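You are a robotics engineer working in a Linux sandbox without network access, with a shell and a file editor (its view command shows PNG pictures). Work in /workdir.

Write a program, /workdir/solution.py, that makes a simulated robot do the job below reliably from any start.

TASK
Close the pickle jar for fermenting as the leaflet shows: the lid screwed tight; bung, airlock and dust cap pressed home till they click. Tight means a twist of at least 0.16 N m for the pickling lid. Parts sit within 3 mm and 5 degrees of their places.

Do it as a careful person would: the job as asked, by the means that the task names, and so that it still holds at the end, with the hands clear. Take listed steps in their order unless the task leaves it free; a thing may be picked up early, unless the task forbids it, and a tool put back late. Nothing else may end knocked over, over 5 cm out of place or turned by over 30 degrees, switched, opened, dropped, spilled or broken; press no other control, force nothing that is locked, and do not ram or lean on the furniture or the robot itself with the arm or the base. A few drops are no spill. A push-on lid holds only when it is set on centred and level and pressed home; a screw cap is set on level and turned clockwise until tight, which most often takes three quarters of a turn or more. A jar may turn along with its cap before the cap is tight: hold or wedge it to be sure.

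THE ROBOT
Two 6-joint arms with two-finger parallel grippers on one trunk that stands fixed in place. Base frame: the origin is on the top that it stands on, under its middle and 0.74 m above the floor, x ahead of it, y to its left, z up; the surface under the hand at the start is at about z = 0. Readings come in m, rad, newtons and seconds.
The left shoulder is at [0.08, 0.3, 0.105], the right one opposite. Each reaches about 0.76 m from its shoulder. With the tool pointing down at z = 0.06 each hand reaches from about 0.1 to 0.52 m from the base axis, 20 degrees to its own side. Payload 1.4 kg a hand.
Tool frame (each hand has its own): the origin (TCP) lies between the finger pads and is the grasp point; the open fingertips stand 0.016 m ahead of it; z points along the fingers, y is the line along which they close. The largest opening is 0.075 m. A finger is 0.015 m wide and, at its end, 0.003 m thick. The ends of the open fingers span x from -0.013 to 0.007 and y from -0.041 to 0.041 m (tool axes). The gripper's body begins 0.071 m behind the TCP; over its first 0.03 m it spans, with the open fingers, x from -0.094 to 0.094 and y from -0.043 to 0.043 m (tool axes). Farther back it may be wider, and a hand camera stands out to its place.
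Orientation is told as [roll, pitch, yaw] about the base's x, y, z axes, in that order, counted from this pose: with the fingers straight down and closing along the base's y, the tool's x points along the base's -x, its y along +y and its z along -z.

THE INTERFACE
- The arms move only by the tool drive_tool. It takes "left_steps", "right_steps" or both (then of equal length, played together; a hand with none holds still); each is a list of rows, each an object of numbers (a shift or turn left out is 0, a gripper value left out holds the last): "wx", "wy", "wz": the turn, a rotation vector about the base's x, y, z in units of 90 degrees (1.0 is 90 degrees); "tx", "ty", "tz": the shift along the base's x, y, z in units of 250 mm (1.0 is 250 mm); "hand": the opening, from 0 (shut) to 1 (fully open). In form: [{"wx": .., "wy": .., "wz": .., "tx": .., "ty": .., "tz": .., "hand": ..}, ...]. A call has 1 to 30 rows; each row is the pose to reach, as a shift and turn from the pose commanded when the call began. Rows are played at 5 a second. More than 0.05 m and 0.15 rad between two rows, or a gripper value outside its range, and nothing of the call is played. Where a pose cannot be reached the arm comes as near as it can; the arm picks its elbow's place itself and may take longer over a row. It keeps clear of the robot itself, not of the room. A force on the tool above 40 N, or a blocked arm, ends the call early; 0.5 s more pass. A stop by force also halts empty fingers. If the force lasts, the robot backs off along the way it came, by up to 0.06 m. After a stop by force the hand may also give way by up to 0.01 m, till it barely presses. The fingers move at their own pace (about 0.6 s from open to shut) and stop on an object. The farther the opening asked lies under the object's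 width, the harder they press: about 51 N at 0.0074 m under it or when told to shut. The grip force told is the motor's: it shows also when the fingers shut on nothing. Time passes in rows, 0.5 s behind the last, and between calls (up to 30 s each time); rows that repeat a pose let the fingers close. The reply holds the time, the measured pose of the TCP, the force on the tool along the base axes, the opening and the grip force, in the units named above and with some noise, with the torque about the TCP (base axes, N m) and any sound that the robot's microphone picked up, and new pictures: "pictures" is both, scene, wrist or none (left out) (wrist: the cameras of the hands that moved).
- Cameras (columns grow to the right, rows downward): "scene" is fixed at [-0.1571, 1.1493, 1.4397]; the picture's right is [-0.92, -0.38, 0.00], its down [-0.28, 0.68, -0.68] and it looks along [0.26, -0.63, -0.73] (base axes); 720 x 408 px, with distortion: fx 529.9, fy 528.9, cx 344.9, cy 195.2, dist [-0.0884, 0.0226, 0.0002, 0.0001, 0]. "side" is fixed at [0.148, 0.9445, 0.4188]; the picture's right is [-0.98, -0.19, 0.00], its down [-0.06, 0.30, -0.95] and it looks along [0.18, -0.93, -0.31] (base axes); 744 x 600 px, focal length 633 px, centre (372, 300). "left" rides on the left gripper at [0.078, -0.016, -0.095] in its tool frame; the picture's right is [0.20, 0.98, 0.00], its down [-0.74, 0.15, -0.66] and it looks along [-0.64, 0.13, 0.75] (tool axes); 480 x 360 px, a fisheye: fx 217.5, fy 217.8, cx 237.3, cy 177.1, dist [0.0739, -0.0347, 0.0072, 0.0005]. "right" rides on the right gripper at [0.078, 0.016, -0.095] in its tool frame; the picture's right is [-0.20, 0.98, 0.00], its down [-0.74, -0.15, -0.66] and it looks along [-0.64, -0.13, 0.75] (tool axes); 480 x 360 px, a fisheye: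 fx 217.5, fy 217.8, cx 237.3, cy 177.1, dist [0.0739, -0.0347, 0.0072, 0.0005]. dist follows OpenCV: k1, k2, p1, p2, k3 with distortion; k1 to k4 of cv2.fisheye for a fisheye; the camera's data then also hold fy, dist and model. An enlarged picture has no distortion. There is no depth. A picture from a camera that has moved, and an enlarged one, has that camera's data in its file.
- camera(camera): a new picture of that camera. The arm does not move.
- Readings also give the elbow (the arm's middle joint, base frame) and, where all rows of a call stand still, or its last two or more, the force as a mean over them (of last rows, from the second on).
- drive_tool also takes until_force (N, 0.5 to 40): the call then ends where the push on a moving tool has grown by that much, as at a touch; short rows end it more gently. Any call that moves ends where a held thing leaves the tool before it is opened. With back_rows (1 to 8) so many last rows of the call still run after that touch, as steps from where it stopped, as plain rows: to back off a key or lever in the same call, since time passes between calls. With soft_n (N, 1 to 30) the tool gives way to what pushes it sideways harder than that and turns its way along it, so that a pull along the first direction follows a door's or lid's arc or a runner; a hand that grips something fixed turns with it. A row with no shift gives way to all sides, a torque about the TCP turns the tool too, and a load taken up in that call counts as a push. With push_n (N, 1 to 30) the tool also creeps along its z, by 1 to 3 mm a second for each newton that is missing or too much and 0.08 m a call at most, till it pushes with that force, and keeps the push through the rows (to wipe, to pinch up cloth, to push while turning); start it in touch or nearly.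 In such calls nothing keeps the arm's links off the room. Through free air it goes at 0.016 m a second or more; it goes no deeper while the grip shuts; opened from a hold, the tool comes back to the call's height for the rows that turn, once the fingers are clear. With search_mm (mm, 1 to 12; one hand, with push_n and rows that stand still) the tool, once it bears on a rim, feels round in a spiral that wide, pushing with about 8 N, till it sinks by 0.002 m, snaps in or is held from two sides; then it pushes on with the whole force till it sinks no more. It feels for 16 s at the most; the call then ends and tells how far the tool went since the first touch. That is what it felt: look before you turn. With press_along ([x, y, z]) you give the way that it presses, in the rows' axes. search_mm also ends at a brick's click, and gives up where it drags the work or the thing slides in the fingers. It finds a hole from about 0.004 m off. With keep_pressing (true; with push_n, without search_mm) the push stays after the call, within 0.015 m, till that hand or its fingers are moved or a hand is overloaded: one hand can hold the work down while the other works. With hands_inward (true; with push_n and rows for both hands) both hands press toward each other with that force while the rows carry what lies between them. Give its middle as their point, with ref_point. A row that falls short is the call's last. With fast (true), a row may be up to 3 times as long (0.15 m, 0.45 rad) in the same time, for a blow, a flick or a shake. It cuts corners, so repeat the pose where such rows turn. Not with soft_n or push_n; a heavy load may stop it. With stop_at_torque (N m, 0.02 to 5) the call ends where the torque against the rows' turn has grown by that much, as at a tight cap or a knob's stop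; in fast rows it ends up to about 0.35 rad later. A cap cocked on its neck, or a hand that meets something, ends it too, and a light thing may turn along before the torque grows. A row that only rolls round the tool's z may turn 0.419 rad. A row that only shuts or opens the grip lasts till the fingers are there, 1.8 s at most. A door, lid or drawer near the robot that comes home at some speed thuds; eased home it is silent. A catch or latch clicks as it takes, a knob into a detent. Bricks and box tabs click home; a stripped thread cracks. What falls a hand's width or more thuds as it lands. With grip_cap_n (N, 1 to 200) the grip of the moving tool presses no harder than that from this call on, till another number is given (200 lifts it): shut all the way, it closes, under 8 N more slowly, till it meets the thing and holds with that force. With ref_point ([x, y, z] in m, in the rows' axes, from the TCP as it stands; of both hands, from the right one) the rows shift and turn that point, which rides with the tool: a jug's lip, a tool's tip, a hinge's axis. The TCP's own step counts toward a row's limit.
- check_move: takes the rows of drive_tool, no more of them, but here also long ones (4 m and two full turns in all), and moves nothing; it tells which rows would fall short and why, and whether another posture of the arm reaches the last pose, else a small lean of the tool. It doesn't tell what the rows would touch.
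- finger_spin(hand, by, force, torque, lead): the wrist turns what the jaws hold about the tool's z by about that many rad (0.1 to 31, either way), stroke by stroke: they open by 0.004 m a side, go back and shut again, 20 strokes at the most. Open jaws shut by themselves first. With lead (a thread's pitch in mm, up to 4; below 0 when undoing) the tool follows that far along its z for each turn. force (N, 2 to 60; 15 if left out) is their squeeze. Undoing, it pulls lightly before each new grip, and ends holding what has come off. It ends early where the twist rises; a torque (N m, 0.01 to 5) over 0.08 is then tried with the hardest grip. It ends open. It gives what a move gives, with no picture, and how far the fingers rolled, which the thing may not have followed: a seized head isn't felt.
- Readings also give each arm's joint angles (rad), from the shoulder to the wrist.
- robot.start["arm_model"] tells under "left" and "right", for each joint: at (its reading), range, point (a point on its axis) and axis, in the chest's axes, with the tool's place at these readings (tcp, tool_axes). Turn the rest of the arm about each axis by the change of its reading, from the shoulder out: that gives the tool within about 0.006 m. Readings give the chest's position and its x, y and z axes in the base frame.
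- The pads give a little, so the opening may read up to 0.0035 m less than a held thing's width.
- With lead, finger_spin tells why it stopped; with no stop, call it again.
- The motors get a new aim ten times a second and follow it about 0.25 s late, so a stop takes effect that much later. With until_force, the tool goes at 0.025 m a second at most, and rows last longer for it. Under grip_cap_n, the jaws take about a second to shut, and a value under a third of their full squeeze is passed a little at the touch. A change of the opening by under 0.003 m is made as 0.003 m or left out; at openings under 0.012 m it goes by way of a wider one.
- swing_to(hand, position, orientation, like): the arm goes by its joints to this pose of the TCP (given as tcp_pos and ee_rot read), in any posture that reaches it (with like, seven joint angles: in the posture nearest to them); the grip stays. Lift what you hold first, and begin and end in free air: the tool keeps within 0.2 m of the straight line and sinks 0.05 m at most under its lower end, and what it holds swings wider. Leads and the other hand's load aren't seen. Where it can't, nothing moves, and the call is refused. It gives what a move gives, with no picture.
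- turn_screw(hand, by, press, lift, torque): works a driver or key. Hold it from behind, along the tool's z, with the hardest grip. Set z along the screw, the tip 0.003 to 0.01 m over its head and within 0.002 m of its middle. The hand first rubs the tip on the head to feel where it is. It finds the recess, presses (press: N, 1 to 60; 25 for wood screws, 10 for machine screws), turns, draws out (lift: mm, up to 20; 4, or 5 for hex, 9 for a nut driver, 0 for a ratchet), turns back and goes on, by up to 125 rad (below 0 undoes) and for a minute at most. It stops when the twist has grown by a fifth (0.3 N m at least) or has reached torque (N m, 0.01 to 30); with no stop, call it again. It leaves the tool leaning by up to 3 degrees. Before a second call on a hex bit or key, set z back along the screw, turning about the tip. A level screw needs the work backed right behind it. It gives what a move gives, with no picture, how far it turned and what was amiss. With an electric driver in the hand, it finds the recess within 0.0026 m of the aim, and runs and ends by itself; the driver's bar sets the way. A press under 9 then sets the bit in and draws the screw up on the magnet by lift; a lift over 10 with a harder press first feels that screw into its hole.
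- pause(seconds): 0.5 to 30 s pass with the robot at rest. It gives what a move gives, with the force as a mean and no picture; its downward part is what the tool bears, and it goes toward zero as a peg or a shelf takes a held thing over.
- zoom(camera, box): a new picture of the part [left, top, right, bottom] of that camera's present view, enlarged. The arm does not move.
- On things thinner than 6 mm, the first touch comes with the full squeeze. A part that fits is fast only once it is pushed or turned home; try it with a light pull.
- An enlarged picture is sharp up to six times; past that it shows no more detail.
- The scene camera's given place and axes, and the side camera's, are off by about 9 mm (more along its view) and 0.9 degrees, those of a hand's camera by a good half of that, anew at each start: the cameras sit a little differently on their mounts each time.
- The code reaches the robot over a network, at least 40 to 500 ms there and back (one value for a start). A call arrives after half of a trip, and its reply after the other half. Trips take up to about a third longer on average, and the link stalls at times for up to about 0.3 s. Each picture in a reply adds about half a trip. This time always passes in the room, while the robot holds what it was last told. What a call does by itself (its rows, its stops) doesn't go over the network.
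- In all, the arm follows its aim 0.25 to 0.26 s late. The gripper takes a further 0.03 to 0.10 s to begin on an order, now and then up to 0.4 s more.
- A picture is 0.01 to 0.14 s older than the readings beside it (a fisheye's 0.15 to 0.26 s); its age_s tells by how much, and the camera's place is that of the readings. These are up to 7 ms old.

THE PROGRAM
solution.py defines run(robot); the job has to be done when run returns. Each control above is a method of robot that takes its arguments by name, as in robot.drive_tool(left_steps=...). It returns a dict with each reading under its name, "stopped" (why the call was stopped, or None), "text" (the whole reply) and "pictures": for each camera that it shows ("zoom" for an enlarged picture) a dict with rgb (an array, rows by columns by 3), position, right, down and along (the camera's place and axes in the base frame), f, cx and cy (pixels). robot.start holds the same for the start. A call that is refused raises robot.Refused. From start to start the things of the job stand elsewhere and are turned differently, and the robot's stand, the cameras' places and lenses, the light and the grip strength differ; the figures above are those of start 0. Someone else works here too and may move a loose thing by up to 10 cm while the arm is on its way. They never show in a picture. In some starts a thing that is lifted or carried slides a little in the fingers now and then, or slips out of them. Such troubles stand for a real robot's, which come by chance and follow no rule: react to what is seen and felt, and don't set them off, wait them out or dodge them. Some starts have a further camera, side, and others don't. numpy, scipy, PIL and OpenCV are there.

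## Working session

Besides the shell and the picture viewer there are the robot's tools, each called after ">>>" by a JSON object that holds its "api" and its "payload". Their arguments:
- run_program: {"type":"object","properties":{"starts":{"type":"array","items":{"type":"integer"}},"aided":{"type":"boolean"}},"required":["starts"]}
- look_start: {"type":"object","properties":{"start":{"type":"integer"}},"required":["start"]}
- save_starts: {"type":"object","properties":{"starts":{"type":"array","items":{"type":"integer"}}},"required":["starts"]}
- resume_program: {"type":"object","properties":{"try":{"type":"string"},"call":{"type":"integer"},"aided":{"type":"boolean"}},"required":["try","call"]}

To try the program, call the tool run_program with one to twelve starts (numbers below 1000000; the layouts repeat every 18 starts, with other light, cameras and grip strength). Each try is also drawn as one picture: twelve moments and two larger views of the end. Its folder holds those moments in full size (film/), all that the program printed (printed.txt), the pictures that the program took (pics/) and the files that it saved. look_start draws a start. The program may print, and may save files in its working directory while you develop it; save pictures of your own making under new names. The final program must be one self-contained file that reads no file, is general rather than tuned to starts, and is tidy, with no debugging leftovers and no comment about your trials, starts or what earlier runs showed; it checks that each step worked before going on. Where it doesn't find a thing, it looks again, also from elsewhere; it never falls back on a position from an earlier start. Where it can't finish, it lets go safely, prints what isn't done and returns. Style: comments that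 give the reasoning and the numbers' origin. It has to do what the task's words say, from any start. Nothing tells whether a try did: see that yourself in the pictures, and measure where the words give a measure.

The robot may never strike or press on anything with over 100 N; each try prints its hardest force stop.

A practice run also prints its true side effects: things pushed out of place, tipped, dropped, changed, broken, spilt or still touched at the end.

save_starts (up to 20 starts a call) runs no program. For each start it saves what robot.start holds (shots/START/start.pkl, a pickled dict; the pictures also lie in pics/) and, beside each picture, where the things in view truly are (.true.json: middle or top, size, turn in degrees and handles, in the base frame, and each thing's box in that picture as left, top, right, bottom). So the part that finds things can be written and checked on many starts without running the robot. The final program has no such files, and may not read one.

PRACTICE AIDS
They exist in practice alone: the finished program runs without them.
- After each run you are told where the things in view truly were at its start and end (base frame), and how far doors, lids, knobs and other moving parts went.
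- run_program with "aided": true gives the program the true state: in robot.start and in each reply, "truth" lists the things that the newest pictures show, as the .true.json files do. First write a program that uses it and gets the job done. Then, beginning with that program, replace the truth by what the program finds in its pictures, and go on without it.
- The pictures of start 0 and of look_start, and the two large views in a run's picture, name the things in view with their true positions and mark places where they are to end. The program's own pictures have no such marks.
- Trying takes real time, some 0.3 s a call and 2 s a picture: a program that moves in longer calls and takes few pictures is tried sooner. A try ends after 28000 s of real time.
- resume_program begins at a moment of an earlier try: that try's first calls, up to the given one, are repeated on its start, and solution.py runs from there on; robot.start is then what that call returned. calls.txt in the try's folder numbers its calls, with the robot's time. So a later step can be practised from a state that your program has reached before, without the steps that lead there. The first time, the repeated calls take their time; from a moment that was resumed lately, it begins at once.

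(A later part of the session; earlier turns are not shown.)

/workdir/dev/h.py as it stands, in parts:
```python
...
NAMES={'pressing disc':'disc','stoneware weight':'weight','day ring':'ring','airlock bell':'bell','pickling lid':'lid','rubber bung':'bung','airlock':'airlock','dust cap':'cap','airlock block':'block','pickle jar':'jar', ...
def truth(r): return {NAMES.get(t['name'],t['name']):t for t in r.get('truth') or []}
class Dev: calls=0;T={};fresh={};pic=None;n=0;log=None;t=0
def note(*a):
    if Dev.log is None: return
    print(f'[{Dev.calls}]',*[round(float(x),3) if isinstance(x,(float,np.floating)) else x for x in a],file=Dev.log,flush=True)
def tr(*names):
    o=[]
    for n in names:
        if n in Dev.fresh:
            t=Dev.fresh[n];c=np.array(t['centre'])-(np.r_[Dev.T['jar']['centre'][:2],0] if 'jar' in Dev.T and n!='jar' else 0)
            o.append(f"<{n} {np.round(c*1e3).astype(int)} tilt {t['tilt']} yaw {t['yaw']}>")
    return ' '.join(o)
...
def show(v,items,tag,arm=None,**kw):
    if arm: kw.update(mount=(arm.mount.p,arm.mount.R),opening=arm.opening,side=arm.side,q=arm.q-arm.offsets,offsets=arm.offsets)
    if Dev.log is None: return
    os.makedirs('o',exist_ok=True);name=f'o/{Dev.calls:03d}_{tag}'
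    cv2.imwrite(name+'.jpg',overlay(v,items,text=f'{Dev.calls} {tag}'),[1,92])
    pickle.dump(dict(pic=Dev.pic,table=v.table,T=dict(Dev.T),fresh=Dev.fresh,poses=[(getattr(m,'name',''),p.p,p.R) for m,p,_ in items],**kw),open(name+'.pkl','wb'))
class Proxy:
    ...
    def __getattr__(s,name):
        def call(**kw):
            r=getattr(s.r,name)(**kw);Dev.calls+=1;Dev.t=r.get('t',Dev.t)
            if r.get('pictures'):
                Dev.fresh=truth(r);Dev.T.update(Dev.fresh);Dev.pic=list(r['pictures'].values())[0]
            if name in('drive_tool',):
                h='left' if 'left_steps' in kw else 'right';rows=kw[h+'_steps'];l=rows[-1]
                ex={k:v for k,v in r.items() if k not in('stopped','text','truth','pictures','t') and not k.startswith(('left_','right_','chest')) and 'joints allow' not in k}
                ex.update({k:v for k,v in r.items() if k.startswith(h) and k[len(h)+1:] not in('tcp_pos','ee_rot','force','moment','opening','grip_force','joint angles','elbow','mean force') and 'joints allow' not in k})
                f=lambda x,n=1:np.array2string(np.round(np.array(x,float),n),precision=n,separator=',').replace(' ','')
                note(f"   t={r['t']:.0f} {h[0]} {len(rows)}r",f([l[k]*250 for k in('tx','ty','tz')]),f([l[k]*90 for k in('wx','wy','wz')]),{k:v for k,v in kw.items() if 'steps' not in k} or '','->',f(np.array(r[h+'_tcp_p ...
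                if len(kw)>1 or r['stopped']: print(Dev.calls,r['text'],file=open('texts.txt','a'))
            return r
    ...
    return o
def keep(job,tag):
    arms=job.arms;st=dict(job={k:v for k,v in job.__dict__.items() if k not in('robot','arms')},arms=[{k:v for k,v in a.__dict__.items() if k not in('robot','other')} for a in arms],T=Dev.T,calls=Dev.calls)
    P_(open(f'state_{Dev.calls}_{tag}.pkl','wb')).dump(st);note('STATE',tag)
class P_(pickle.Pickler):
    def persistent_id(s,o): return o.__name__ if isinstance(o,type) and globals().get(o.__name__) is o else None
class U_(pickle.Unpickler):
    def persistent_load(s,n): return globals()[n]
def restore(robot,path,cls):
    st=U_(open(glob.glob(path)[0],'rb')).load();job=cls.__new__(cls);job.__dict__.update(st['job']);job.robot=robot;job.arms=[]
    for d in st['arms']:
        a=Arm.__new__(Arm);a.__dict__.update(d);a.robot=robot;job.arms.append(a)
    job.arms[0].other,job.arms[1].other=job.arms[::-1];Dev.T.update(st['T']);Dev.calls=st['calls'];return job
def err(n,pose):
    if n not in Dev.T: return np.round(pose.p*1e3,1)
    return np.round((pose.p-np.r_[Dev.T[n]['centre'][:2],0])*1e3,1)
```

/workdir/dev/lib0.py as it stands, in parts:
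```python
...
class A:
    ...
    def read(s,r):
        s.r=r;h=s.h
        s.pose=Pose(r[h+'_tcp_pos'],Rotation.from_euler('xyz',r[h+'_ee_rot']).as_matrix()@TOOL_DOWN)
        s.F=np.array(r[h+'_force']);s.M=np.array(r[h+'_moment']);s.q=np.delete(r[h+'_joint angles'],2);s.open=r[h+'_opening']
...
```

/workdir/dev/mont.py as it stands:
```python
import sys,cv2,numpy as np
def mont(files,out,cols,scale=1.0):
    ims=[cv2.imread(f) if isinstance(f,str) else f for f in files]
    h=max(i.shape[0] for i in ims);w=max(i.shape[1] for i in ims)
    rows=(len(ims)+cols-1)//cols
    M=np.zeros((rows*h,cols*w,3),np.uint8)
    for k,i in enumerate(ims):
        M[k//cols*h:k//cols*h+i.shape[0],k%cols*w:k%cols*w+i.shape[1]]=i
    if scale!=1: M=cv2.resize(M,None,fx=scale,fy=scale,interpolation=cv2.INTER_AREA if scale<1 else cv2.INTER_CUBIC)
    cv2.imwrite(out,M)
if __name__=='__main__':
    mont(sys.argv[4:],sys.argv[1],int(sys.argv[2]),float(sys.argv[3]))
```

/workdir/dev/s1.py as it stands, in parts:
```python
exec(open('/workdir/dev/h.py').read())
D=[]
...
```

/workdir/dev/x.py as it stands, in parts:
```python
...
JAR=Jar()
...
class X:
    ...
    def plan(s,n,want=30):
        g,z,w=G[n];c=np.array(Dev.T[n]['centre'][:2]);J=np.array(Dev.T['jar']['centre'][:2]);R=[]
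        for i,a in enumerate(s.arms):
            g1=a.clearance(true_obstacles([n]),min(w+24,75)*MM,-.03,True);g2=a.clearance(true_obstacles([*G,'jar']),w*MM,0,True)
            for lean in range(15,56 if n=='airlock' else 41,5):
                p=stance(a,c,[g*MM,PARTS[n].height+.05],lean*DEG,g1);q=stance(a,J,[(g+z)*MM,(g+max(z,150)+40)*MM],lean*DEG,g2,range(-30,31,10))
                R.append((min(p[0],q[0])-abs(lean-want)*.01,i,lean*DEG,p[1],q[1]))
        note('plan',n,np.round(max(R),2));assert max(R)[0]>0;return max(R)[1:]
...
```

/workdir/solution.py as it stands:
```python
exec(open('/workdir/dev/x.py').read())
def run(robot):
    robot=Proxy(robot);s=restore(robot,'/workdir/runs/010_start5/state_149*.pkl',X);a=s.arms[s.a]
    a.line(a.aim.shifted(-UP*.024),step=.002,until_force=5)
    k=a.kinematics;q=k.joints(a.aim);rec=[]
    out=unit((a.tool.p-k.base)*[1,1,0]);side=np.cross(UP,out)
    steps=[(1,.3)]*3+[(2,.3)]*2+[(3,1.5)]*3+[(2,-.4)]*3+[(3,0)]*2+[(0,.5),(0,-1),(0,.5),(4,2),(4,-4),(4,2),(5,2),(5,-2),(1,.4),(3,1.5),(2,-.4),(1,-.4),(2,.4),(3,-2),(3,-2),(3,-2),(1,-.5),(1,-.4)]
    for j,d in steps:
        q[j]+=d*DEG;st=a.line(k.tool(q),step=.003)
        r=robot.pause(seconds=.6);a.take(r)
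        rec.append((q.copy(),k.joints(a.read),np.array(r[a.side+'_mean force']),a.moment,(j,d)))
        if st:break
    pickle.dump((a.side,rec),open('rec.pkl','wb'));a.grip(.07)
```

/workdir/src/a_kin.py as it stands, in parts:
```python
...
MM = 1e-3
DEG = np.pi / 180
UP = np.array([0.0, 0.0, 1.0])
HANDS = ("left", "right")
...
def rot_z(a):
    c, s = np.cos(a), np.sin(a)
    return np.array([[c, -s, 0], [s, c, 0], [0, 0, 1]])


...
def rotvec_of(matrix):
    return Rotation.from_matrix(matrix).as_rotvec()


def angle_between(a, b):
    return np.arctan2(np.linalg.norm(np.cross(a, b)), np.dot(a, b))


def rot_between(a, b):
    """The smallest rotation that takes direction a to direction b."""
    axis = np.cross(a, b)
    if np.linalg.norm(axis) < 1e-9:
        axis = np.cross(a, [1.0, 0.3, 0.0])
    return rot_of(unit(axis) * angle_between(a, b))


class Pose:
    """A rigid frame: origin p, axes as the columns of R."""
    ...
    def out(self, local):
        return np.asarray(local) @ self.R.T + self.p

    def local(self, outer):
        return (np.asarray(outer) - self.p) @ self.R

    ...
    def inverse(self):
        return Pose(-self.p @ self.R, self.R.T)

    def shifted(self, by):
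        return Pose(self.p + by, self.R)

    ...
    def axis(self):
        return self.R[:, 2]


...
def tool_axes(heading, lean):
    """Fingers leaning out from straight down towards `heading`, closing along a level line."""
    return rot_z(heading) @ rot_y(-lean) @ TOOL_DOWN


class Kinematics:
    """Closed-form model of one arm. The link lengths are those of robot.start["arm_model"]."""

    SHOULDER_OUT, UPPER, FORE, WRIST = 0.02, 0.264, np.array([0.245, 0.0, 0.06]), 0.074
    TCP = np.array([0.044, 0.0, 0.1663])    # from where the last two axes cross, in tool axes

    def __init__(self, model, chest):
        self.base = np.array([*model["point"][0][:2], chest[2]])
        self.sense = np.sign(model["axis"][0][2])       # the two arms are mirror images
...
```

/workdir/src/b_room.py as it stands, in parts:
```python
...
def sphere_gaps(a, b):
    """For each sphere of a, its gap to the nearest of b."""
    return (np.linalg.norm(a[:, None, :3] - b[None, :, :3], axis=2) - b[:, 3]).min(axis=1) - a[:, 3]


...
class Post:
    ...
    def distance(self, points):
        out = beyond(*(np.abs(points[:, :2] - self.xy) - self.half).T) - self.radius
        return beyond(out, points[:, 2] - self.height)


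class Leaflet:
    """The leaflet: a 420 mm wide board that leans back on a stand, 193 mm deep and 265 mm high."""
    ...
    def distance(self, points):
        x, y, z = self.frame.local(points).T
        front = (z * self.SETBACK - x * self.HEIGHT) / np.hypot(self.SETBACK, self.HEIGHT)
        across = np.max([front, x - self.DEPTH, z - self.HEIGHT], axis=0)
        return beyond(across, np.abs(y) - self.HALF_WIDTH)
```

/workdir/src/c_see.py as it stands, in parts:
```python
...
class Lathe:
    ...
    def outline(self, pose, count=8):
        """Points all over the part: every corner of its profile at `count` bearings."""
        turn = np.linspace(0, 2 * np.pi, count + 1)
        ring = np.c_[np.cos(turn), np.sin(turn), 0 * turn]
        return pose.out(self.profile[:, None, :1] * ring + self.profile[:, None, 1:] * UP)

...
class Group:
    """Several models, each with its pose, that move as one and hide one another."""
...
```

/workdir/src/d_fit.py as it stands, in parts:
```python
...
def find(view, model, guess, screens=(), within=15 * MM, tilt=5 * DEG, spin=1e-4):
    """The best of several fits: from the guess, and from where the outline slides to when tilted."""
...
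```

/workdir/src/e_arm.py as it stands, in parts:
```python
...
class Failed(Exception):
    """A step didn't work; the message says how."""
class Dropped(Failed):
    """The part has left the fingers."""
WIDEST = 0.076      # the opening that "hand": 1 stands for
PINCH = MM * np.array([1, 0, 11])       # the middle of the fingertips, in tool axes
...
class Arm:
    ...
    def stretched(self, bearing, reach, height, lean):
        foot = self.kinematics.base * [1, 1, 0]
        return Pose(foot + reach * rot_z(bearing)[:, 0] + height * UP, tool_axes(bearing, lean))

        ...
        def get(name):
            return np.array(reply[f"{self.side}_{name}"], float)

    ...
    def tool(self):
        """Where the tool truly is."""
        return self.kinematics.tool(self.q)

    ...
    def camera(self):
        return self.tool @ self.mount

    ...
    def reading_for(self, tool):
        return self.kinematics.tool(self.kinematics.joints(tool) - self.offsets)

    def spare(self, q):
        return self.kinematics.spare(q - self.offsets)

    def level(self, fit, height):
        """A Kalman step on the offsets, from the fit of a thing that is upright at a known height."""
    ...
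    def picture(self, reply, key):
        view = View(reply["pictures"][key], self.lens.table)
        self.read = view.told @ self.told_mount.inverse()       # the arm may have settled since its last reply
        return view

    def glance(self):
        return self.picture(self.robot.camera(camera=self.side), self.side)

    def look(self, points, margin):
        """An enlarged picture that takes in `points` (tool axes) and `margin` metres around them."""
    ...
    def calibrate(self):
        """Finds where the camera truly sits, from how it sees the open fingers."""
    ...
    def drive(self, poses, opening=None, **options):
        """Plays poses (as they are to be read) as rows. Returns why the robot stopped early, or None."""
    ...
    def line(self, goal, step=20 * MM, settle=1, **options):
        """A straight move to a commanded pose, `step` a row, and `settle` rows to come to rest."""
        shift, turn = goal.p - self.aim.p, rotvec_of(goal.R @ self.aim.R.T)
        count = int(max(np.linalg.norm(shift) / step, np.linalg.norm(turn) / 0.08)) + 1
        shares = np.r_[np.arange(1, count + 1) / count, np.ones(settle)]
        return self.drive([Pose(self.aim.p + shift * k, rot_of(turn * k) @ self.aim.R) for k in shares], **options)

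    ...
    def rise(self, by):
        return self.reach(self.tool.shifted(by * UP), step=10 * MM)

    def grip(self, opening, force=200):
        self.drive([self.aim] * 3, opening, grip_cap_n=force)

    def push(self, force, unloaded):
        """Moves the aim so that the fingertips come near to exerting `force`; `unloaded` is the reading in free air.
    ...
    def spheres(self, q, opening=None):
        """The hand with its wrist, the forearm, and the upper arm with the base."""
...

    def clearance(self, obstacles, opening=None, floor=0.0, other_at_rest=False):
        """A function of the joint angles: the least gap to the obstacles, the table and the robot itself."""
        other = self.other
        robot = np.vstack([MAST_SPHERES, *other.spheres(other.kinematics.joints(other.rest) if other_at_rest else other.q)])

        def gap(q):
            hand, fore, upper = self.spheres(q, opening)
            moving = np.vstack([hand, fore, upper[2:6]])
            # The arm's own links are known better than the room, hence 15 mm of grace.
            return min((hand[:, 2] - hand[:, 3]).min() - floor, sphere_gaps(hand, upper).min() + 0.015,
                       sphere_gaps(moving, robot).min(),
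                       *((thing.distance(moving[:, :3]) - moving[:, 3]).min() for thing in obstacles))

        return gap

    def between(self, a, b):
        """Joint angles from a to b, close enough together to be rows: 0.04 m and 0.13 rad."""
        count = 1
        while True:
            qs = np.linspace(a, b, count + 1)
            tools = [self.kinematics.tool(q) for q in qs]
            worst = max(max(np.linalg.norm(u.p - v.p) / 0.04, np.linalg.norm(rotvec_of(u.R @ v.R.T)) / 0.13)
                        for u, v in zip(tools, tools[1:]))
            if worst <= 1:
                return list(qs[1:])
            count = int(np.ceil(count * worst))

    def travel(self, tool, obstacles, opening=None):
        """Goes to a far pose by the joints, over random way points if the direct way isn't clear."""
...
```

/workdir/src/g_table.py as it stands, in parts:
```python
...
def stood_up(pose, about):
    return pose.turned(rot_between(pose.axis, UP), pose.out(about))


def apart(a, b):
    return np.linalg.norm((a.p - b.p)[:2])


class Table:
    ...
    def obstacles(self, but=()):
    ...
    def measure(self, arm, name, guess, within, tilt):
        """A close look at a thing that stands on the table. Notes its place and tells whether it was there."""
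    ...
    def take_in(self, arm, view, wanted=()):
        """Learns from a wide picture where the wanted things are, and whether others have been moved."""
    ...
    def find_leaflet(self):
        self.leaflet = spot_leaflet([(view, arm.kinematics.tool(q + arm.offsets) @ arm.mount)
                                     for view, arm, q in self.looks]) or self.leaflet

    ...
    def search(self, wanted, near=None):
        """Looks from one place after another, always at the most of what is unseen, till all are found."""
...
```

```bash
cd /workdir && cat > src/h_plan.py <<'E'
# --------------------------------------------------------------------------------------
# Which hand takes a part, and how
# --------------------------------------------------------------------------------------

class Handling:
    """How a part is taken and where it goes. Lengths are given in mm, angles in degrees.

    pinch, width: how far above its foot the fingertips take it, and its width there
    entry, rest, seat: the height of its foot where it can first touch what it goes on, where it
        is let go or the pressing begins, and when it is home
    leans: the least, best and most that the hand may lean; the wrist can't point straight down
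        at the jar's height, and with too much lean the fingers don't pass the jar's mouth
    squeeze: the grip in N; it is light for the thin parts that need no pressing
    """

    def __init__(self, pinch, width, entry, rest, seat, leans, squeeze=200):
        self.pinch, self.width, self.entry, self.rest, self.seat = MM * np.array([pinch, width, entry, rest, seat])
        self.leans, self.squeeze = leans, squeeze
        self.opening = min(self.width + 24 * MM, WIDEST)
        self.arrival = self.entry + 20 * MM         # more than the jar's height can be misjudged


HANDLING = {
    "disc": Handling(27, 14, 163, 120, 120, (12, 24, 44)),
    "weight": Handling(20, 42, 163, 125, 125, (12, 22, 32)),
    "lid": Handling(31, 48, 164, 155, 149, (28, 34, 44)),
    "ring": Handling(9.5, 58, 191, 167.2, 167.2, (16, 28, 44), 25),
    "bung": Handling(23, 33, 191, 179, 177, (16, 26, 44)),
    "airlock": Handling(62, 36, 203, 187, 183, (20, 30, 52)),
    "bell": Handling(30, 24, 259, 240, 207, (24, 34, 48), 25),      # the fingers don't fit into the cup
    "cap": Handling(9.5, 44, 259, 252, 249, (24, 32, 48)),
}


def pinching(point, axes):
    return Pose(point - axes @ PINCH, axes)


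class Planner:
    """Scores ways to take one part. From 1 up a way is comfortable, under 0 impossible.

    All parts are round, so the hand may come from any side; only its lean has to stay the same
    from the table to the jar. Where no arm can do both, the part is first set down nearer.
    """

    TWISTS = sorted(range(-130, 131, 10), key=abs)

    def __init__(self, table, name):
        self.table, self.name, self.how = table, name, HANDLING[name]
        self.others = table.obstacles(but=[name])
        self.on_table = {arm: arm.clearance(self.others, self.how.opening) for arm in table.arms}
        self.at_jar = {arm: arm.clearance(table.obstacles(but=["jar"]), self.how.opening) for arm in table.arms}

    @staticmethod
    def ease(arm, gap, tools):
        """Counted in 0.12 rad to the joints' limits and 20 mm of room."""
        qs = [arm.kinematics.joints(tool) for tool in tools]
        joints = min(1.4, *(arm.spare(q) / 0.12 for q in qs))
        return joints - 1 if joints < 0 else min(joints, *(gap(q) / 0.02 for q in qs))

    def ease_on_table(self, arm, foot, axes):
        heights = np.linspace(self.how.pinch, PARTS[self.name].height + 0.06, 3)
        return self.ease(arm, self.on_table[arm], [pinching(foot + z * UP, axes) for z in heights])

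    def stance(self, arm, lean, foot):
        """The score and tool axes of the best side to come from; straight from the shoulder is preferred."""
        best = (-np.inf, None)
        for twist in self.TWISTS:
            if best[0] < 1.4 - 0.002 * abs(twist):
                axes = tool_axes(arm.bearing(foot) + twist * DEG, lean * DEG)
                best = max(best, (self.ease_on_table(arm, foot, axes) * (1 - abs(twist) / 700), axes), key=lambda b: b[0])
        return best

    def ease_at_jar(self, arm, lean):
        jar, how = self.table.places["jar"].p, self.how
        stops = [(how.arrival, 0), (how.rest, 0)] + [(how.seat, -STROKE), (how.rest, STROKE)] * (self.name == "lid")
        return self.ease(arm, self.at_jar[arm], [
            pinching(jar + (z + how.pinch) * UP, tool_axes(arm.bearing(jar) + twist, lean * DEG)) for z, twist in stops])

    def choose(self):
        """The arm and its tool axes at the part, and the point on the table to carry it to (None for the jar)."""
        least, best, most = self.how.leans
        foot = self.table.places[self.name].p
        takes = {way: self.stance(*way, foot) for way in itertools.product(self.table.arms, range(-8, 61, 4))}
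        fits = {way: self.ease_at_jar(*way) for way in takes if least <= way[1] <= most}

        def liking(way):
            return 1 - 0.012 * abs(way[1] - best)

        direct = max(fits, key=lambda way: min(fits[way], takes[way][0]) * liking(way))
        choice = (min(fits[direct], takes[direct][0]), direct, None)
        # Setting a part down costs little, but the airlock would have to balance on its stem again.
        worth = 0.05 if self.name == "airlock" else 0.4
        second = max(fits, key=lambda way: fits[way] * liking(way))
        firsts = sorted(takes, key=lambda way: -takes[way][0] * liking(way))[:4]
        # Between the shoulders there is sure to be table.
        points = np.array(box(np.arange(0.15, 0.5, 0.04), np.arange(-0.3, 0.31, 0.04), [0.0]))
        room = np.min([thing.distance(points + 0.005 * UP) for thing in self.others], axis=0) - PARTS[self.name].radius
        for index, first in itertools.product(np.argsort(-room), firsts):
            score = worth * min(takes[first][0], fits[second], room[index] / 0.04)
            for way in (second, first):
                if score > max(choice[0], 0) + 0.02 * worth:
                    score = min(score, worth * self.stance(*way, points[index])[0])
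            if score > max(choice[0], 0) + 0.02 * worth:
                choice = (score, first, points[index])
        score, way, point = choice
        note('PLAN', self.name, score, way[0].side, way[1], 'twist', (np.arctan2(-takes[way][1][0, 1], takes[way][1][1, 1]) - way[0].bearing(foot)) / DEG, 'direct', min(fits[direct], takes[direct][0]), 'via', point if point is None else point / MM)  #D
        if score < -0.1:        # the spheres are about 2 mm fatter than the hand
            raise Failed(f"no hand can get at the {self.name}")
        return way[0], takes[way][1], point
E
cat > src/i_job.py <<'E'
# --------------------------------------------------------------------------------------
# The job
# --------------------------------------------------------------------------------------

STROKE = 40 * DEG       # the hand turns the lid from this far on one side to this far on the other
CLICKING = ("bung", "airlock", "cap")
GENTLY = {"step": 4 * MM, "until_force": 8}     # for moves that should touch nothing


class Job:
    def __init__(self, robot):
        self.robot = robot
        self.arms = [Arm(robot, side) for side in HANDS]
        self.arms[0].other, self.arms[1].other = self.arms[::-1]
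        self.table = Table(self.arms)

    @property
    def jar(self):
        return self.table.places["jar"]

    def park(self, arm):
        if np.linalg.norm(arm.tool.p - arm.rest.p) > 0.03 or angle_between(arm.tool.R[:, 0], arm.rest.R[:, 0]) > 0.3:
            arm.travel(arm.rest, self.table.obstacles())

    def survey(self):
        wanted = ("jar", *PARTS)
        for arm in self.arms:
            calibrated = arm.calibrate()
            self.table.take_in(arm, arm.lens, wanted)
            # Straight up first: the jar or the leaflet may be right beside the hand.
            bearing = arm.bearing(arm.tool.p)
            reach = min(np.linalg.norm((arm.tool.p - arm.kinematics.base)[:2]), 0.3)
            arm.reach(arm.stretched(bearing, reach, 0.225, 22 * DEG))
            if not (calibrated or arm.calibrate()):
                raise Failed(f"the {arm.side} camera doesn't make out its own fingers")
        self.table.find_leaflet()
        self.table.search(wanted)
        self.table.find_leaflet()
        note('SURVEY', {n: err(n, p) for n, p in self.table.places.items()}, leaflet_err(self.table.leaflet))  #D

    # Taking a part from the table

    def look_again(self, arm, name, near):
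        self.table.places.pop(name, None)
        self.table.take_in(arm, arm.glance(), [name])
        self.table.search([name], near * [1, 1, 0])

    def pick(self, arm, name, axes):
        """Closes in on a part, look by look, and lifts it. False if things have changed and need a new plan."""
        table, how = self.table, HANDLING[name]
        planned = table.places[name]
        ease = Planner(table, name).ease_on_table(arm, planned.p, axes)
        top = PARTS[name].height + 8 * MM       # with the pinch this high, the fingertips pass over it

        def over(height):
            return pinching(table.places[name].p + height * UP, axes)

        self.park(arm.other)
        hover = over(top + 0.05)
        arm.travel(hover, table.obstacles(), how.opening)
        table.take_in(arm, arm.glance())
        there = table.measure(arm, name, table.places[name], 25 * MM, 5 * DEG)
        if there and (apart(planned, table.places[name]) > 0.03
                      or Planner(table, name).ease_on_table(arm, table.places[name].p, axes) < min(0.4, ease - 0.15)):
            return False
        for height in (top + 8 * MM, how.pinch + 4 * MM):
            there = there and not arm.reach(over(height), **GENTLY) \
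                and table.measure(arm, name, table.places[name], 7 * MM, 3 * DEG)
        if there:
            arm.reach(over(how.pinch), within=1.2 * MM, step=3 * MM)
            there = self.close_on(arm, name, table.places[name])
        arm.reach(hover, step=12 * MM)
        if not there:
            self.look_again(arm, name, planned.p)
            return False
        del table.places[name]
        self.check_hold(arm)
        return True

    @staticmethod
    def close_on(arm, name, place, squeeze=None):
        how = HANDLING[name]
        arm.grip(0, squeeze or how.squeeze)
        if abs(arm.opening + 1.5 * MM - how.width) > 4 * MM:        # the pads give about 1.5 mm
            arm.grip(how.opening)
            return False
        arm.part, arm.held = PARTS[name], arm.tool.inverse() @ place
        return True

    @staticmethod
    def let_go(arm, by=8 * MM):
        arm.grip(arm.opening + by)
        arm.part = None

    def check_hold(self, arm, view=None, screens=()):
        """Measures how the part sits in the fingers now; it may have slid."""
        if arm.opening < HANDLING[arm.part.name].width - 7 * MM:
            raise Dropped(f"the {arm.part.name} slipped out of the fingers")
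        own = view is None  #D
        view = view or arm.look(arm.part.outline(arm.held).reshape(-1, 3), 14 * MM)
        guess, screens = arm.mount.inverse() @ arm.held, [arm.screens()[0], *screens]
        fit = find(view, arm.part, guess, screens, 4 * MM, 3 * DEG)
        if fit.support < 0.65:
            far = find(view, arm.part, guess, screens, 16 * MM, 12 * DEG)
            fit = far if far.support > fit.support + 0.08 else fit
        arm.held = arm.mount @ fit.pose
        note('held', arm.part.name, 'sup', fit.support, fit.count, 'wob', fit.wobble / DEG, 'moved', (fit.pose.out(arm.part.middle) - guess.out(arm.part.middle)) @ arm.mount.R.T / MM, angle_between(fit.pose.axis, guess.axis) / DEG, 'pinch', (np.hypot(*arm.held.local(PINCH)[:2]) / MM).round(1), arm.held.local(PINCH)[2] / MM, tr(arm.part.name)); Dev.item = (arm.part, fit.pose, screens)  #D
        if own: show(view, [Dev.item], arm.part.name + '_held', arm=arm)  #D

    @staticmethod
    def holding(arm, foot, heading=None):
        """The tool's pose that has the held part upright with its foot here."""
        axes = rot_between((arm.tool @ arm.held).axis, UP) @ arm.tool.R
        if heading is not None:
            axes = rot_z(heading - heading_of(axes)) @ axes
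        return Pose(foot - axes @ arm.held.p, axes)

    def set_down(self, arm, point):
        name = arm.part.name
        lean = lean_of(self.holding(arm, point).R) / DEG
        heading = heading_of(Planner(self.table, name).stance(arm, lean, point)[1])
        arm.travel(self.holding(arm, point + 0.04 * UP, heading), self.table.obstacles())
        self.check_hold(arm)
        arm.reach(self.holding(arm, point + 10 * MM * UP), **GENTLY)
        arm.reach(self.holding(arm, point - 10 * MM * UP), step=2 * MM, until_force=5)
        self.table.places[name] = stood_up(arm.tool @ arm.held, np.zeros(3))
        self.let_go(arm, 18 * MM)
        arm.rise(PARTS[name].height - HANDLING[name].pinch + 0.05)

    # Fitting a part to the jar

    def on_jar(self, arm, but=()):
        """The fitted parts as screens."""
        jar = arm.camera.inverse() @ self.jar
        hidden = ("disc", "weight", "bell") if "lid" in self.table.fitted else ()
        return [(PARTS[name], jar @ pose) for name, pose in self.table.fitted.items() if name not in (*but, *hidden)]

    def compare(self, arm, within=5 * MM, tilt=2 * DEG, also=None):
        """One picture of the jar and the held part, so that the arm's errors cancel between them.

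        `also` is a part that is loose on the jar, as (model, pose). Returns the picture.
        """
        fitted = self.table.fitted
        marks = [name for name in ("lid", "bung") if name in fitted]        # these sit on the jar's axis
        model = Group([(PARTS[name], fitted[name]) for name in marks], 0.18 * UP) if marks else JAR
        points = self.jar.out(MM * np.array(box((-33, 33), (-33, 33), (149, 191) if marks else (60, 163))))
        part, place = also or (arm.part, arm.tool @ arm.held)
        view = arm.look(arm.tool.local(np.vstack([points, *part.outline(place)])), within + 4 * MM)
        if arm.part:
            self.check_hold(arm, view, self.on_jar(arm))
        screens = arm.screens() + self.on_jar(arm, marks) + [(part, arm.camera.inverse() @ place)] * bool(also)
        guess = arm.camera.inverse() @ self.jar
        fit = find(view, model, guess, screens, within, tilt, 1e-4 if marks else tilt)
        if fit.support < SEEN:
            fit = max(fit, find(view, model, guess, screens, 35 * MM, 6 * DEG, 1e-4 if marks else tilt), key=lambda f: f.support)
        show(view, [(model, fit.pose, screens)] + [Dev.item] * bool(arm.part), part.name + '_jar', arm=arm)  #D
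        note('jar sup', fit.support, fit.count, 'wob', fit.wobble / DEG, 'moved', arm.camera.R @ (fit.pose.out(model.middle) - guess.out(model.middle)) / MM, 'axis', (arm.camera @ fit.pose).axis[:2] / DEG, 'err', err('jar', self.jar), 'off', arm.offsets / DEG)  #D
        if fit.support < 0.8 * SEEN:
            raise Failed("the jar can't be made out")
        arm.level(fit, 0.0)
        self.table.places["jar"] = stood_up(arm.camera @ fit.pose, model.middle)
        if arm.part: h = arm.tool @ arm.held; note('   REL', (h.out(arm.part.middle) - self.jar.p) / MM, 'foot', (h.p - self.jar.p) / MM, 'axis', h.axis[:2] / DEG, tr(arm.part.name))  #D
        return view

    def carry_to_jar(self, arm):
        how = HANDLING[arm.part.name]
        arm.travel(self.holding(arm, self.jar.p * [1, 1, 0] + how.arrival * UP, arm.bearing(self.jar.p)), self.table.obstacles())
        self.compare(arm, 22 * MM, 5 * DEG)

    def insert(self, arm):
        """Centres the held part by sight and lowers it till it rests. If it meets a rim, it is centred anew."""
        name, how = arm.part.name, HANDLING[arm.part.name]
        centre = self.table.fitted["disc"].p * [1, 1, 0] if name == "weight" else np.zeros(3)      # on the disc's stem

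        def over(height):
            return self.holding(arm, self.jar.out(centre) + height * UP, arm.bearing(self.jar.p))

        def miss(height):
            return (arm.tool @ arm.held).p - self.jar.out(centre) - height * UP

        for _ in range(4):
            for above in MM * np.array([10, 5, 4, 3, 3]):
                arm.reach(over(how.entry + above), within=0.8 * MM if above < 4.5 * MM else np.inf, step=4 * MM)
                self.compare(arm)
                if above < 6 * MM and np.linalg.norm(miss(0)[:2]) < 1.0 * MM:
                    break
            keep(self, name + '_over')  #D
            for height in [how.rest + 8 * MM] * int(how.entry - how.rest > 30 * MM) + [how.rest - 2 * MM * (name != "bell")]:
                stopped = arm.line(arm.aim.shifted(-miss(height) * [0.5, 0.5, 1]), step=2 * MM, until_force=5)
                self.compare(arm)
                if stopped:
                    break
            if miss(how.rest)[2] < 3.5 * MM:
                return
            note('JAM')  #D
            arm.rise(6 * MM - miss(how.entry)[2])
        raise Failed(f"the {name} doesn't go in")

    def press(self, arm):
        """Pushes straight down, harder and harder, till the part clicks. Push fits take up to 24 N."""
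        touching, arm.heard = arm.aim, ""
        for force in (6, 11, 15, 19, 22, 25, 28, 31):
            if arm.push(-force * UP, 0) or "snap" in arm.heard:
                break
        arm.push(-force * UP, 0)
        arm.line(touching.shifted(-2 * MM * UP), step=5 * MM, settle=4)
        arm.push(-2 * UP, 0)
        self.compare(arm)
        return "snap" in arm.heard

    def screw(self, arm, lid):
        """Turns the lid clockwise, stroke by stroke, till it stops the hand twice. The tray holds the square jar."""
        how, part = HANDLING["lid"], PARTS["lid"]
        bearing, lean = arm.bearing(self.jar.p), np.clip(lean_of(arm.tool.R), 30 * DEG, 44 * DEG)

        def sweep(to, step):
            now = heading_of(rot_z(-bearing) @ arm.tool.R)
            return [arm.reading_for(pinching(lid.p + how.pinch * UP, tool_axes(bearing + twist, lean)))
                    for twist in np.linspace(now, to, 2 + int(abs(to - now) / step))[1:]]

        stops = 0
        for _ in range(12):
            arm.drive(sweep(STROKE, 6 * DEG))
            view = arm.look(part.outline(arm.tool.inverse() @ lid).reshape(-1, 3), 10 * MM)
            fit = find(view, part, arm.camera.inverse() @ lid, arm.screens(), 8 * MM, 3 * DEG)
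            lid = stood_up(arm.camera @ fit.pose, how.pinch * UP)
            note('STROKE sup', fit.support, (lid.p - self.jar.p) / MM, (arm.camera @ fit.pose).axis[:2] / DEG, tr('lid', 'jar')); show(view, [(part, fit.pose, arm.screens())], 'stroke', arm=arm)  #D
            arm.line(sweep(STROKE, 6 * DEG)[-1])
            if fit.support < 0.8 * SEEN or not self.close_on(arm, "lid", lid, 25):
                raise Failed("the lid is no longer on the jar's neck")
            # The thread runs at 0.05 N m, so 0.35 more is well over the 0.16 asked for.
            stopped = arm.drive(sweep(-STROKE, 5 * DEG), stop_at_torque=0.35)
            self.let_go(arm, 16 * MM)
            stops = stops + 1 if stopped and "torque" in stopped else 0
            if stops == 2:
                return
        raise Failed("the lid doesn't get tight")

    def inspect(self, arm, name):
        """Looks from above whether a part that was let go is in its place, and notes it if so."""
        how, part = HANDLING[name], PARTS[name]
        arm.rise(self.jar.p[2] + how.arrival + how.pinch - arm.tool.out(PINCH)[2])
        seat = ORIGIN.shifted(how.seat * UP)
        view = self.compare(arm, 8 * MM, also=(part, self.jar @ seat))
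        screens = arm.screens() + self.on_jar(arm, ["airlock"] * (name == "bell"))
        fit = find(view, part, arm.camera.inverse() @ self.jar @ seat, screens, 5 * MM, 3 * DEG)
        seen = self.jar.inverse() @ arm.camera @ fit.pose
        note('INSPECT', name, 'sup', fit.support, fit.count, seen.p / MM, seen.axis[:2] / DEG, tr(name)); show(view, [(part, fit.pose, screens)], name + '_done', arm=arm)  #D
        self.table.fitted[name] = seat.shifted(seen.p * [1, 1, 0]) if name in ("disc", "weight", "ring") else seat

    def fit(self, name):
        for _ in range(8):
            arm, axes, point = Planner(self.table, name).choose()
            try:
                if not self.pick(arm, name, axes):
                    continue
                if point is not None:
                    self.set_down(arm, point)
                    continue
                self.carry_to_jar(arm)
                self.insert(arm)
                if name in CLICKING and not self.press(arm):
                    note('NO CLICK')  #D
                place = arm.tool @ arm.held
                self.let_go(arm, 7 * MM if name == "weight" else 14 * MM)
                if name == "lid":
                    self.screw(arm, stood_up(place, PARTS[name].middle))
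                self.inspect(arm, name)
                keep(self, name + '_done')  #D
                return
            except Dropped:
                note('DROPPED', name)  #D
                arm.part = None
                self.look_again(arm, name, arm.tool.p)
        raise Failed(f"the {name} couldn't be brought to the jar")


def run(robot):
    robot = Proxy(robot)  #D
    job = Job(robot)
    try:
        job.survey()
        keep(job, 'survey')  #D
        for name in PARTS:
            job.fit(name)
    except Failed as failure:
        print(failure)
    for arm in job.arms:
        job.park(arm)
E
python - <<'E'
s=open('/workdir/src/a_kin.py').read()
s=s.replace('''class Kinematics:''','''def heading_of(axes):
    return np.arctan2(-axes[0, 1], axes[1, 1])


def lean_of(axes):
    return np.arctan2(-axes[2, 0], -axes[2, 2])


class Kinematics:''')
open('/workdir/src/a_kin.py','w').write(s)
s=open('/workdir/src/e_arm.py').read()
a=s.index('    def clearance(');b=s.index('    def between(')
s=s[:a]+'''    def clearance(self, obstacles, opening=None):
        """A function of the joint angles: the least gap to the obstacles, the table and the robot itself.

        With `opening` it is for a grasp to come: the other arm rests, and the fingers may come down to the table.
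        """
        other = self.other
        robot = np.vstack([MAST_SPHERES, *other.spheres(other.kinematics.joints(other.rest) if opening else other.q)])
        first = 2 * len(FINGER_SPHERES) if opening else 0

        def gap(q):
            hand, fore, upper = self.spheres(q, opening)
            moving = np.vstack([hand, fore, upper[2:6]])
            # The table's height and the arm's own links are known better than the rest, hence some grace.
            return min((hand[first:, 2] - hand[first:, 3]).min() + 0.005, sphere_gaps(hand, upper).min() + 0.015,
                       sphere_gaps(moving, robot).min(),
                       *((thing.distance(moving[:, :3]) - moving[:, 3]).min() for thing in obstacles))

        return gap

'''+s[b:]
open('/workdir/src/e_arm.py','w').write(s)
s=open('/workdir/dev/h.py').read()
a=s.index('def keep(');b=s.index('def err(')
s=s[:a]+'''def keep(job,tag):
    P_(open(f'state_{Dev.calls}_{tag}.pkl','wb')).dump(dict(job=job,T=Dev.T,calls=Dev.calls));note('STATE',tag)
class P_(pickle.Pickler):
    def persistent_id(s,o):
        if isinstance(o,Proxy): return '@robot'
        if isinstance(o,list) and o and isinstance(o[0],tuple) and isinstance(o[0][0],View): return '@looks'
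        return o.__name__ if isinstance(o,type) and globals().get(o.__name__) is o else None
class U_(pickle.Unpickler):
    def persistent_load(s,n): return Dev.robot if n=='@robot' else [] if n=='@looks' else globals()[n]
def restore(robot,path):
    Dev.robot=robot;st=U_(open(glob.glob('/workdir/runs/'+path)[0],'rb')).load();Dev.T.update(st['T']);Dev.calls=st['calls'];return st['job']
def leaflet_err(L):
    if 'leaflet' not in Dev.T or not L: return L and L.frame.p
    t=Dev.T['leaflet'];h=np.radians(t['yaw']+90);c=np.array(t['centre'][:2])-.0965*np.array([np.cos(h),np.sin(h)])
    return np.round((L.frame.p[:2]-c)*1e3),round((rotvec_of(L.frame.R)[2]-h)/DEG)
'''+s[b:]
s=s.replace("class Dev: calls=0;","class Dev: item=None;calls=0;").replace("round(float(x),3)","round(float(x),2)").replace("r['stopped'] or '',ex or '')","(r['stopped'] or '')[:90],{k:str(v)[:100] for k,v in ex.items() if not k.startswith('stopped')} or '')")
open('/workdir/dev/h.py','w').write(s)
E
echo "exec(open('/workdir/dev/h.py').read())" > solution.py
cat > dev/p2.py <<'E'
exec(open('/workdir/dev/h.py').read())
class R: pass
Dev.log=sys.stdout
for S in map(int,sys.argv[1:]):
    r=R();r.start=pickle.load(open(f'shots/{S}/start.pkl','rb'))
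    T={NAMES[t['name']]:t for f in glob.glob(f'shots/{S}/pics/*.true.json') for t in json.load(open(f))['things']}
    job=Job(r);tb=job.table
    for n in SHAPES:
        if n in T: tb.places[n]=ORIGIN.shifted([*T[n]['centre'][:2],0])
    t=T['leaflet'];h=np.radians(t['yaw']+90);tb.leaflet=Leaflet(np.array(t['centre'][:2])-.0965*np.array([np.cos(h),np.sin(h)]),h)
    print('START',S)
    for n in PARTS:
        t0=time.time()
        try: Planner(tb,n).choose()
        except Failed as e: print(e)
        if time.time()-t0>3: print('   took',time.time()-t0)
        del tb.places[n];tb.fitted[n]=ORIGIN.shifted(UP*HANDLING[n].seat)
E
python dev/p2.py $(seq 0 17) | awk '/START|took|hand/ || $4<0.9'
```

```text
START 0
START 1
[0] PLAN weight 0.73 right 16 twist -100.0 direct 0.73 via None
[0] PLAN cap 0.53 right -8 twist -40.0 direct -0.4 via [150.  20.   0.]
START 2
[0] PLAN bung 0.46 right 44 twist 70.0 direct 0.46 via None
START 3
START 4
START 5
START 6
[0] PLAN weight 0.56 left 16 twist 0.0 direct -1.84 via [150. 100.   0.]
START 7
[0] PLAN bung 0.47 right 24 twist 0.0 direct 0.47 via None
START 8
[0] PLAN ring 0.8 right 44 twist 0.0 direct 0.8 via None
START 9
START 10
[0] PLAN weight 0.86 left 28 twist -30.0 direct 0.86 via None
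START 11
START 12
[0] PLAN ring 0.56 left 28 twist 0.0 direct -1.84 via [270. 180.   0.]
START 13
[0] PLAN weight 0.64 right 20 twist 20.0 direct 0.64 via None
START 14
[0] PLAN lid 0.55 left 28 twist 0.0 direct -1.0 via [150. 100.   0.]
START 15
[0] PLAN cap 0.77 right 36 twist -50.0 direct 0.77 via None
START 16
[0] PLAN lid 0.56 left 32 twist -0.0 direct -1.02 via [150.  60.   0.]
[0] PLAN ring 0.81 right 40 twist 0.0 direct 0.81 via None
[0] PLAN bell 0.65 right 40 twist -80.0 direct 0.65 via None
START 17
[0] PLAN weight 0.36 right 32 twist -100.0 direct 0.36 via None
[0] PLAN cap 0.54 right 36 twist -70.0 direct 0.54 via None
```

>>> {"api": "run_program", "payload": {"starts": [0,6,9], "aided": true}}

```text
start 0: the program ran to its end; ended at 254 s after 153 calls; force stops 0; side effects: none; picture: runs/013_start0/film.png
truly, at the start (base frame, m): pressing disc middle [0.39, 0.095, 0.02], turned -143.0 degrees; stoneware weight middle [0.457, 0.36, 0.014], turned -89.0 degrees; day ring middle [0.261, 0.198, 0.006], turned 167.0 degrees; airlock bell middle [0.259, -0.182, 0.017], turned -38.0 degrees; pickling lid middle [0.168, 0.085, 0.021], turned -165.0 degrees; rubber bung middle [0.533, -0.233, 0.013], turned -75.0 degrees; airlock middle [0.225, -0.331, 0.038], turned 50.0 degrees; dust cap middle [0.323, -0.414, 0.007], turned 67.0 degrees; airlock block middle [0.39, -0.29, 0.014], turned -90.0 degrees; pickle jar middle [0.35, -0.07, 0.086], turned -90.0 degrees; pickling leaflet middle [0.66, 0.245, 0.133], turned -92.0 degrees; canning jar middle [0.7, -0.49, 0.059], turned -76.0 degrees; canning jar middle [0.67, -0.6, 0.059], turned -101.0 degrees
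truly, at the end (base frame, m): pressing disc middle [0.352, -0.07, 0.14], turned -147.0 degrees; stoneware weight middle [0.353, -0.07, 0.139], turned -152.0 degrees; day ring middle [0.261, 0.198, 0.006], turned 167.0 degrees; airlock bell middle [0.259, -0.182, 0.017], turned -38.0 degrees; pickling lid middle [0.35, -0.07, 0.17], turned 67.0 degrees; rubber bung middle [0.533, -0.233, 0.013], turned -75.0 degrees; airlock middle [0.225, -0.331, 0.038], turned 50.0 degrees; dust cap middle [0.323, -0.414, 0.007], turned 67.0 degrees; airlock block middle [0.39, -0.29, 0.014], turned -90.0 degrees; pickle jar middle [0.35, -0.07, 0.086], turned -92.0 degrees; pickling leaflet middle [0.66, 0.245, 0.133], turned -92.0 degrees; canning jar middle [0.67, -0.6, 0.059], turned -101.0 degrees
the jar can't be made out

start 6: the program ran to its end; ended at 286 s after 181 calls; force stops 0; side effects: none; picture: runs/013_start6/film.png
truly, at the start (base frame, m): pressing disc middle [0.592, -0.085, 0.02], turned -69.0 degrees; stoneware weight middle [0.47, 0.273, 0.014], turned 162.0 degrees; day ring middle [0.37, 0.033, 0.006], turned 164.0 degrees; airlock bell middle [0.243, -0.392, 0.017], turned 141.0 degrees; pickling lid middle [0.429, 0.152, 0.021], turned -64.0 degrees; rubber bung middle [0.475, -0.263, 0.013], turned -121.0 degrees; airlock middle [0.266, -0.142, 0.038], turned -7.0 degrees; dust cap middle [0.445, -0.45, 0.007], turned 136.0 degrees; airlock block middle [0.44, -0.34, 0.014], turned -90.0 degrees; pickle jar middle [0.4, -0.12, 0.086], turned -90.0 degrees; pickling leaflet middle [0.692, 0.213, 0.133], turned -91.0 degrees; canning jar middle [0.75, -0.54, 0.059], turned -76.0 degrees
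truly, at the end (base frame, m): pressing disc middle [0.402, -0.12, 0.14], turned -102.0 degrees; stoneware weight middle [0.402, -0.12, 0.139], turned 58.0 degrees; day ring middle [0.37, 0.033, 0.006], turned 164.0 degrees; airlock bell middle [0.243, -0.392, 0.017], turned 141.0 degrees; pickling lid middle [0.4, -0.12, 0.17], turned -176.0 degrees; rubber bung middle [0.475, -0.263, 0.013], turned -121.0 degrees; airlock middle [0.266, -0.142, 0.038], turned -7.0 degrees; dust cap middle [0.445, -0.45, 0.007], turned 136.0 degrees; airlock block middle [0.44, -0.34, 0.014], turned -90.0 degrees; pickle jar middle [0.4, -0.12, 0.086], turned -92.0 degrees
the jar can't be made out

start 9: the program ran to its end; ended at 237 s after 160 calls; force stops 0; side effects: none; picture: runs/013_start9/film.png
truly, at the start (base frame, m): pressing disc middle [0.285, 0.215, 0.02], turned 171.0 degrees; stoneware weight middle [0.156, 0.138, 0.014], turned -95.0 degrees; day ring middle [0.444, 0.036, 0.006], turned 140.0 degrees; airlock bell middle [0.121, -0.132, 0.017], turned -162.0 degrees; pickling lid middle [0.18, 0.043, 0.021], turned 171.0 degrees; rubber bung middle [0.43, -0.356, 0.013], turned 100.0 degrees; airlock middle [0.463, -0.051, 0.038], turned -114.0 degrees; dust cap middle [0.223, -0.139, 0.007], turned -170.0 degrees; pickling leaflet middle [0.529, 0.33, 0.133], turned -88.0 degrees; airlock block middle [0.34, -0.24, 0.014], turned -90.0 degrees; canning jar middle [0.65, -0.44, 0.059], turned -76.0 degrees; pickle jar middle [0.3, -0.02, 0.086], turned -90.0 degrees; canning jar middle [0.62, -0.55, 0.059], turned -101.0 degrees
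truly, at the end (base frame, m): pressing disc middle [0.299, -0.021, 0.14], turned 137.0 degrees; stoneware weight middle [0.299, -0.022, 0.139], turned -136.0 degrees; day ring middle [0.444, 0.036, 0.006], turned 140.0 degrees; airlock bell middle [0.121, -0.132, 0.017], turned -162.0 degrees; pickling lid middle [0.3, -0.02, 0.17], turned 61.0 degrees; rubber bung middle [0.43, -0.356, 0.013], turned 100.0 degrees; airlock middle [0.463, -0.051, 0.038], turned -114.0 degrees; dust cap middle [0.223, -0.139, 0.007], turned -170.0 degrees; airlock block middle [0.34, -0.24, 0.014], turned -90.0 degrees; pickling leaflet middle [0.529, 0.33, 0.133], turned -88.0 degrees; canning jar middle [0.62, -0.55, 0.059], turned -101.0 degrees; canning jar middle [0.65, -0.44, 0.059], turned -76.0 degrees; pickle jar middle [0.3, -0.02, 0.086], turned -92.0 degrees
the jar can't be made out
```

```bash
cd /workdir; for d in runs/013*; do echo == $d; tail -5 $d/printed.txt | cut -c1-200; grep -E "SURVEY|INSPECT|JAM|NO CLICK|DROPPED|NOT THERE|PLAN|heard" $d/log.txt | cut -c1-420 | sed 's/array//g; s/  */ /g'; done
```

```text
== runs/013_start0
the jar can't be made out
[15] SURVEY {'disc': ([-6.3, 1.2, -0.4]), 'weight': ([-1.2, 1. , -0.3]), 'bung': ([-4.6, -5.7, -0.4]), 'cap': ([-14. , 1.3, -1.6]), 'block': ([-8.9, -0.5, 0. ]), 'jar': ([ 2.2, 7.6, -0.5]), 'lid': ([ 2.2, 6.3, -0. ]), 'ring': ([ 2.3, 6.7, -0.5]), 'airlock': ([ 7.2, -4.1, -5.9]), 'bell': ([ 4.8, 3.6, -4.7])} (([-4., 7.]), 0)
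[15] PLAN disc 1.38 right 28 twist -10.0 direct 1.38 via None
[21] measure disc sup 0.51 168 wob 0.13 moved [ 0. -0.5 0.1] axis [ 0.1 -0.1] err [0.5 1.3 3.4] off [-0. 0.2 0. 0.9 0.9 -3.7] NOT THERE
[24] PLAN disc 1.38 right 28 twist -10.0 direct 1.38 via None
[49] INSPECT disc sup 0.86 169 [ 1.5 0.1 119.6] [0.3 0.2] <disc [ 1 0 140] tilt 0 yaw -145.0>
[49] PLAN weight 1.4 left 32 twist 0.0 direct 1.4 via None
[79] INSPECT weight sup 0.81 158 [ 2.9 -0.2 124.5] [-0. -0.4] <weight [ 2 0 139] tilt 0 yaw -150.0>
[79] PLAN lid 1.4 right 32 twist 0.0 direct 1.4 via None
== runs/013_start6
the jar can't be made out
[7] measure jar sup 0.47 184 wob 0.13 moved [ -0.4 6.5 -15.5] axis [-1.2 7.3] err [ 15. -0.3 -15.5] off [0. 0. 0. 0. 0. 0.] NOT THERE
[28] SURVEY {'disc': ([ -0.2, -14.5, 4.9]), 'weight': ([-0.2, 3.3, 0. ]), 'lid': ([2.9, 0.4, 0. ]), 'bung': ([1.3, 1.2, 0. ]), 'cap': ([-6.4, 2. , 0. ]), 'block': ([-0.1, 1.2, 0. ]), 'jar': ([ 1.9, 2.6, -0.5]), 'airlock': ([4.4, 2.2, 0. ]), 'bell': ([ 0.7, -4. , -5. ]), 'ring': ([7.7, 2.1, 0. ])} (([-1., 5.]), -1)
[28] PLAN disc 1.08 right 44 twist 40.0 direct 1.08 via None
[68] INSPECT disc sup 0.92 169 [ 2.9 0.6 119.8] [ 0.1 -0.3] <disc [ 2 0 140] tilt 0 yaw -100.0>
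[68] PLAN weight 0.55 left 20 twist 0.0 direct -1.78 via [150. 100. 0.]
[86] PLAN weight 1.4 right 20 twist 0.0 direct 1.4 via None
[115] INSPECT weight sup 0.86 170 [ 2.7 0.9 124.4] [ 0.3 -0.3] <weight [ 2 0 139] tilt 0 yaw 60.0>
[115] PLAN lid 1.4 right 40 twist 0.0 direct 1.4 via None
== runs/013_start9
the jar can't be made out
[15] SURVEY {'ring': ([-24.8, -2.8, -1. ]), 'bung': ([ 0.1, -0.7, -0.3]), 'airlock': ([-0.9, 7.9, -3. ]), 'jar': ([-2. , -1.5, -0.9]), 'disc': ([-3.5, -1.1, -0.9]), 'weight': ([-2.4, -2. , -0.6]), 'lid': ([-1.9, -2.4, -0.2]), 'bell': ([-1. , -2.1, -3.4]), 'cap': ([-0.5, -2.3, -3.1])} (([ -3., -12.]), 0)
[15] PLAN disc 1.4 left 24 twist 0.0 direct 1.4 via None
[45] INSPECT disc sup 0.84 170 [ 1.1 -0.1 119.5] [ 0.1 -0.1] <disc [ 1 0 140] tilt 0 yaw 139.0>
[45] PLAN weight 1.38 right 20 twist 10.0 direct 1.38 via None
[83] INSPECT weight sup 0.75 166 [ 0.9 -1.1 123.9] [-0.2 0.1] <weight [ 0 -2 139] tilt 0 yaw -134.0>
[83] PLAN lid 1.34 left 36 twist 30.0 direct 1.34 via None
```

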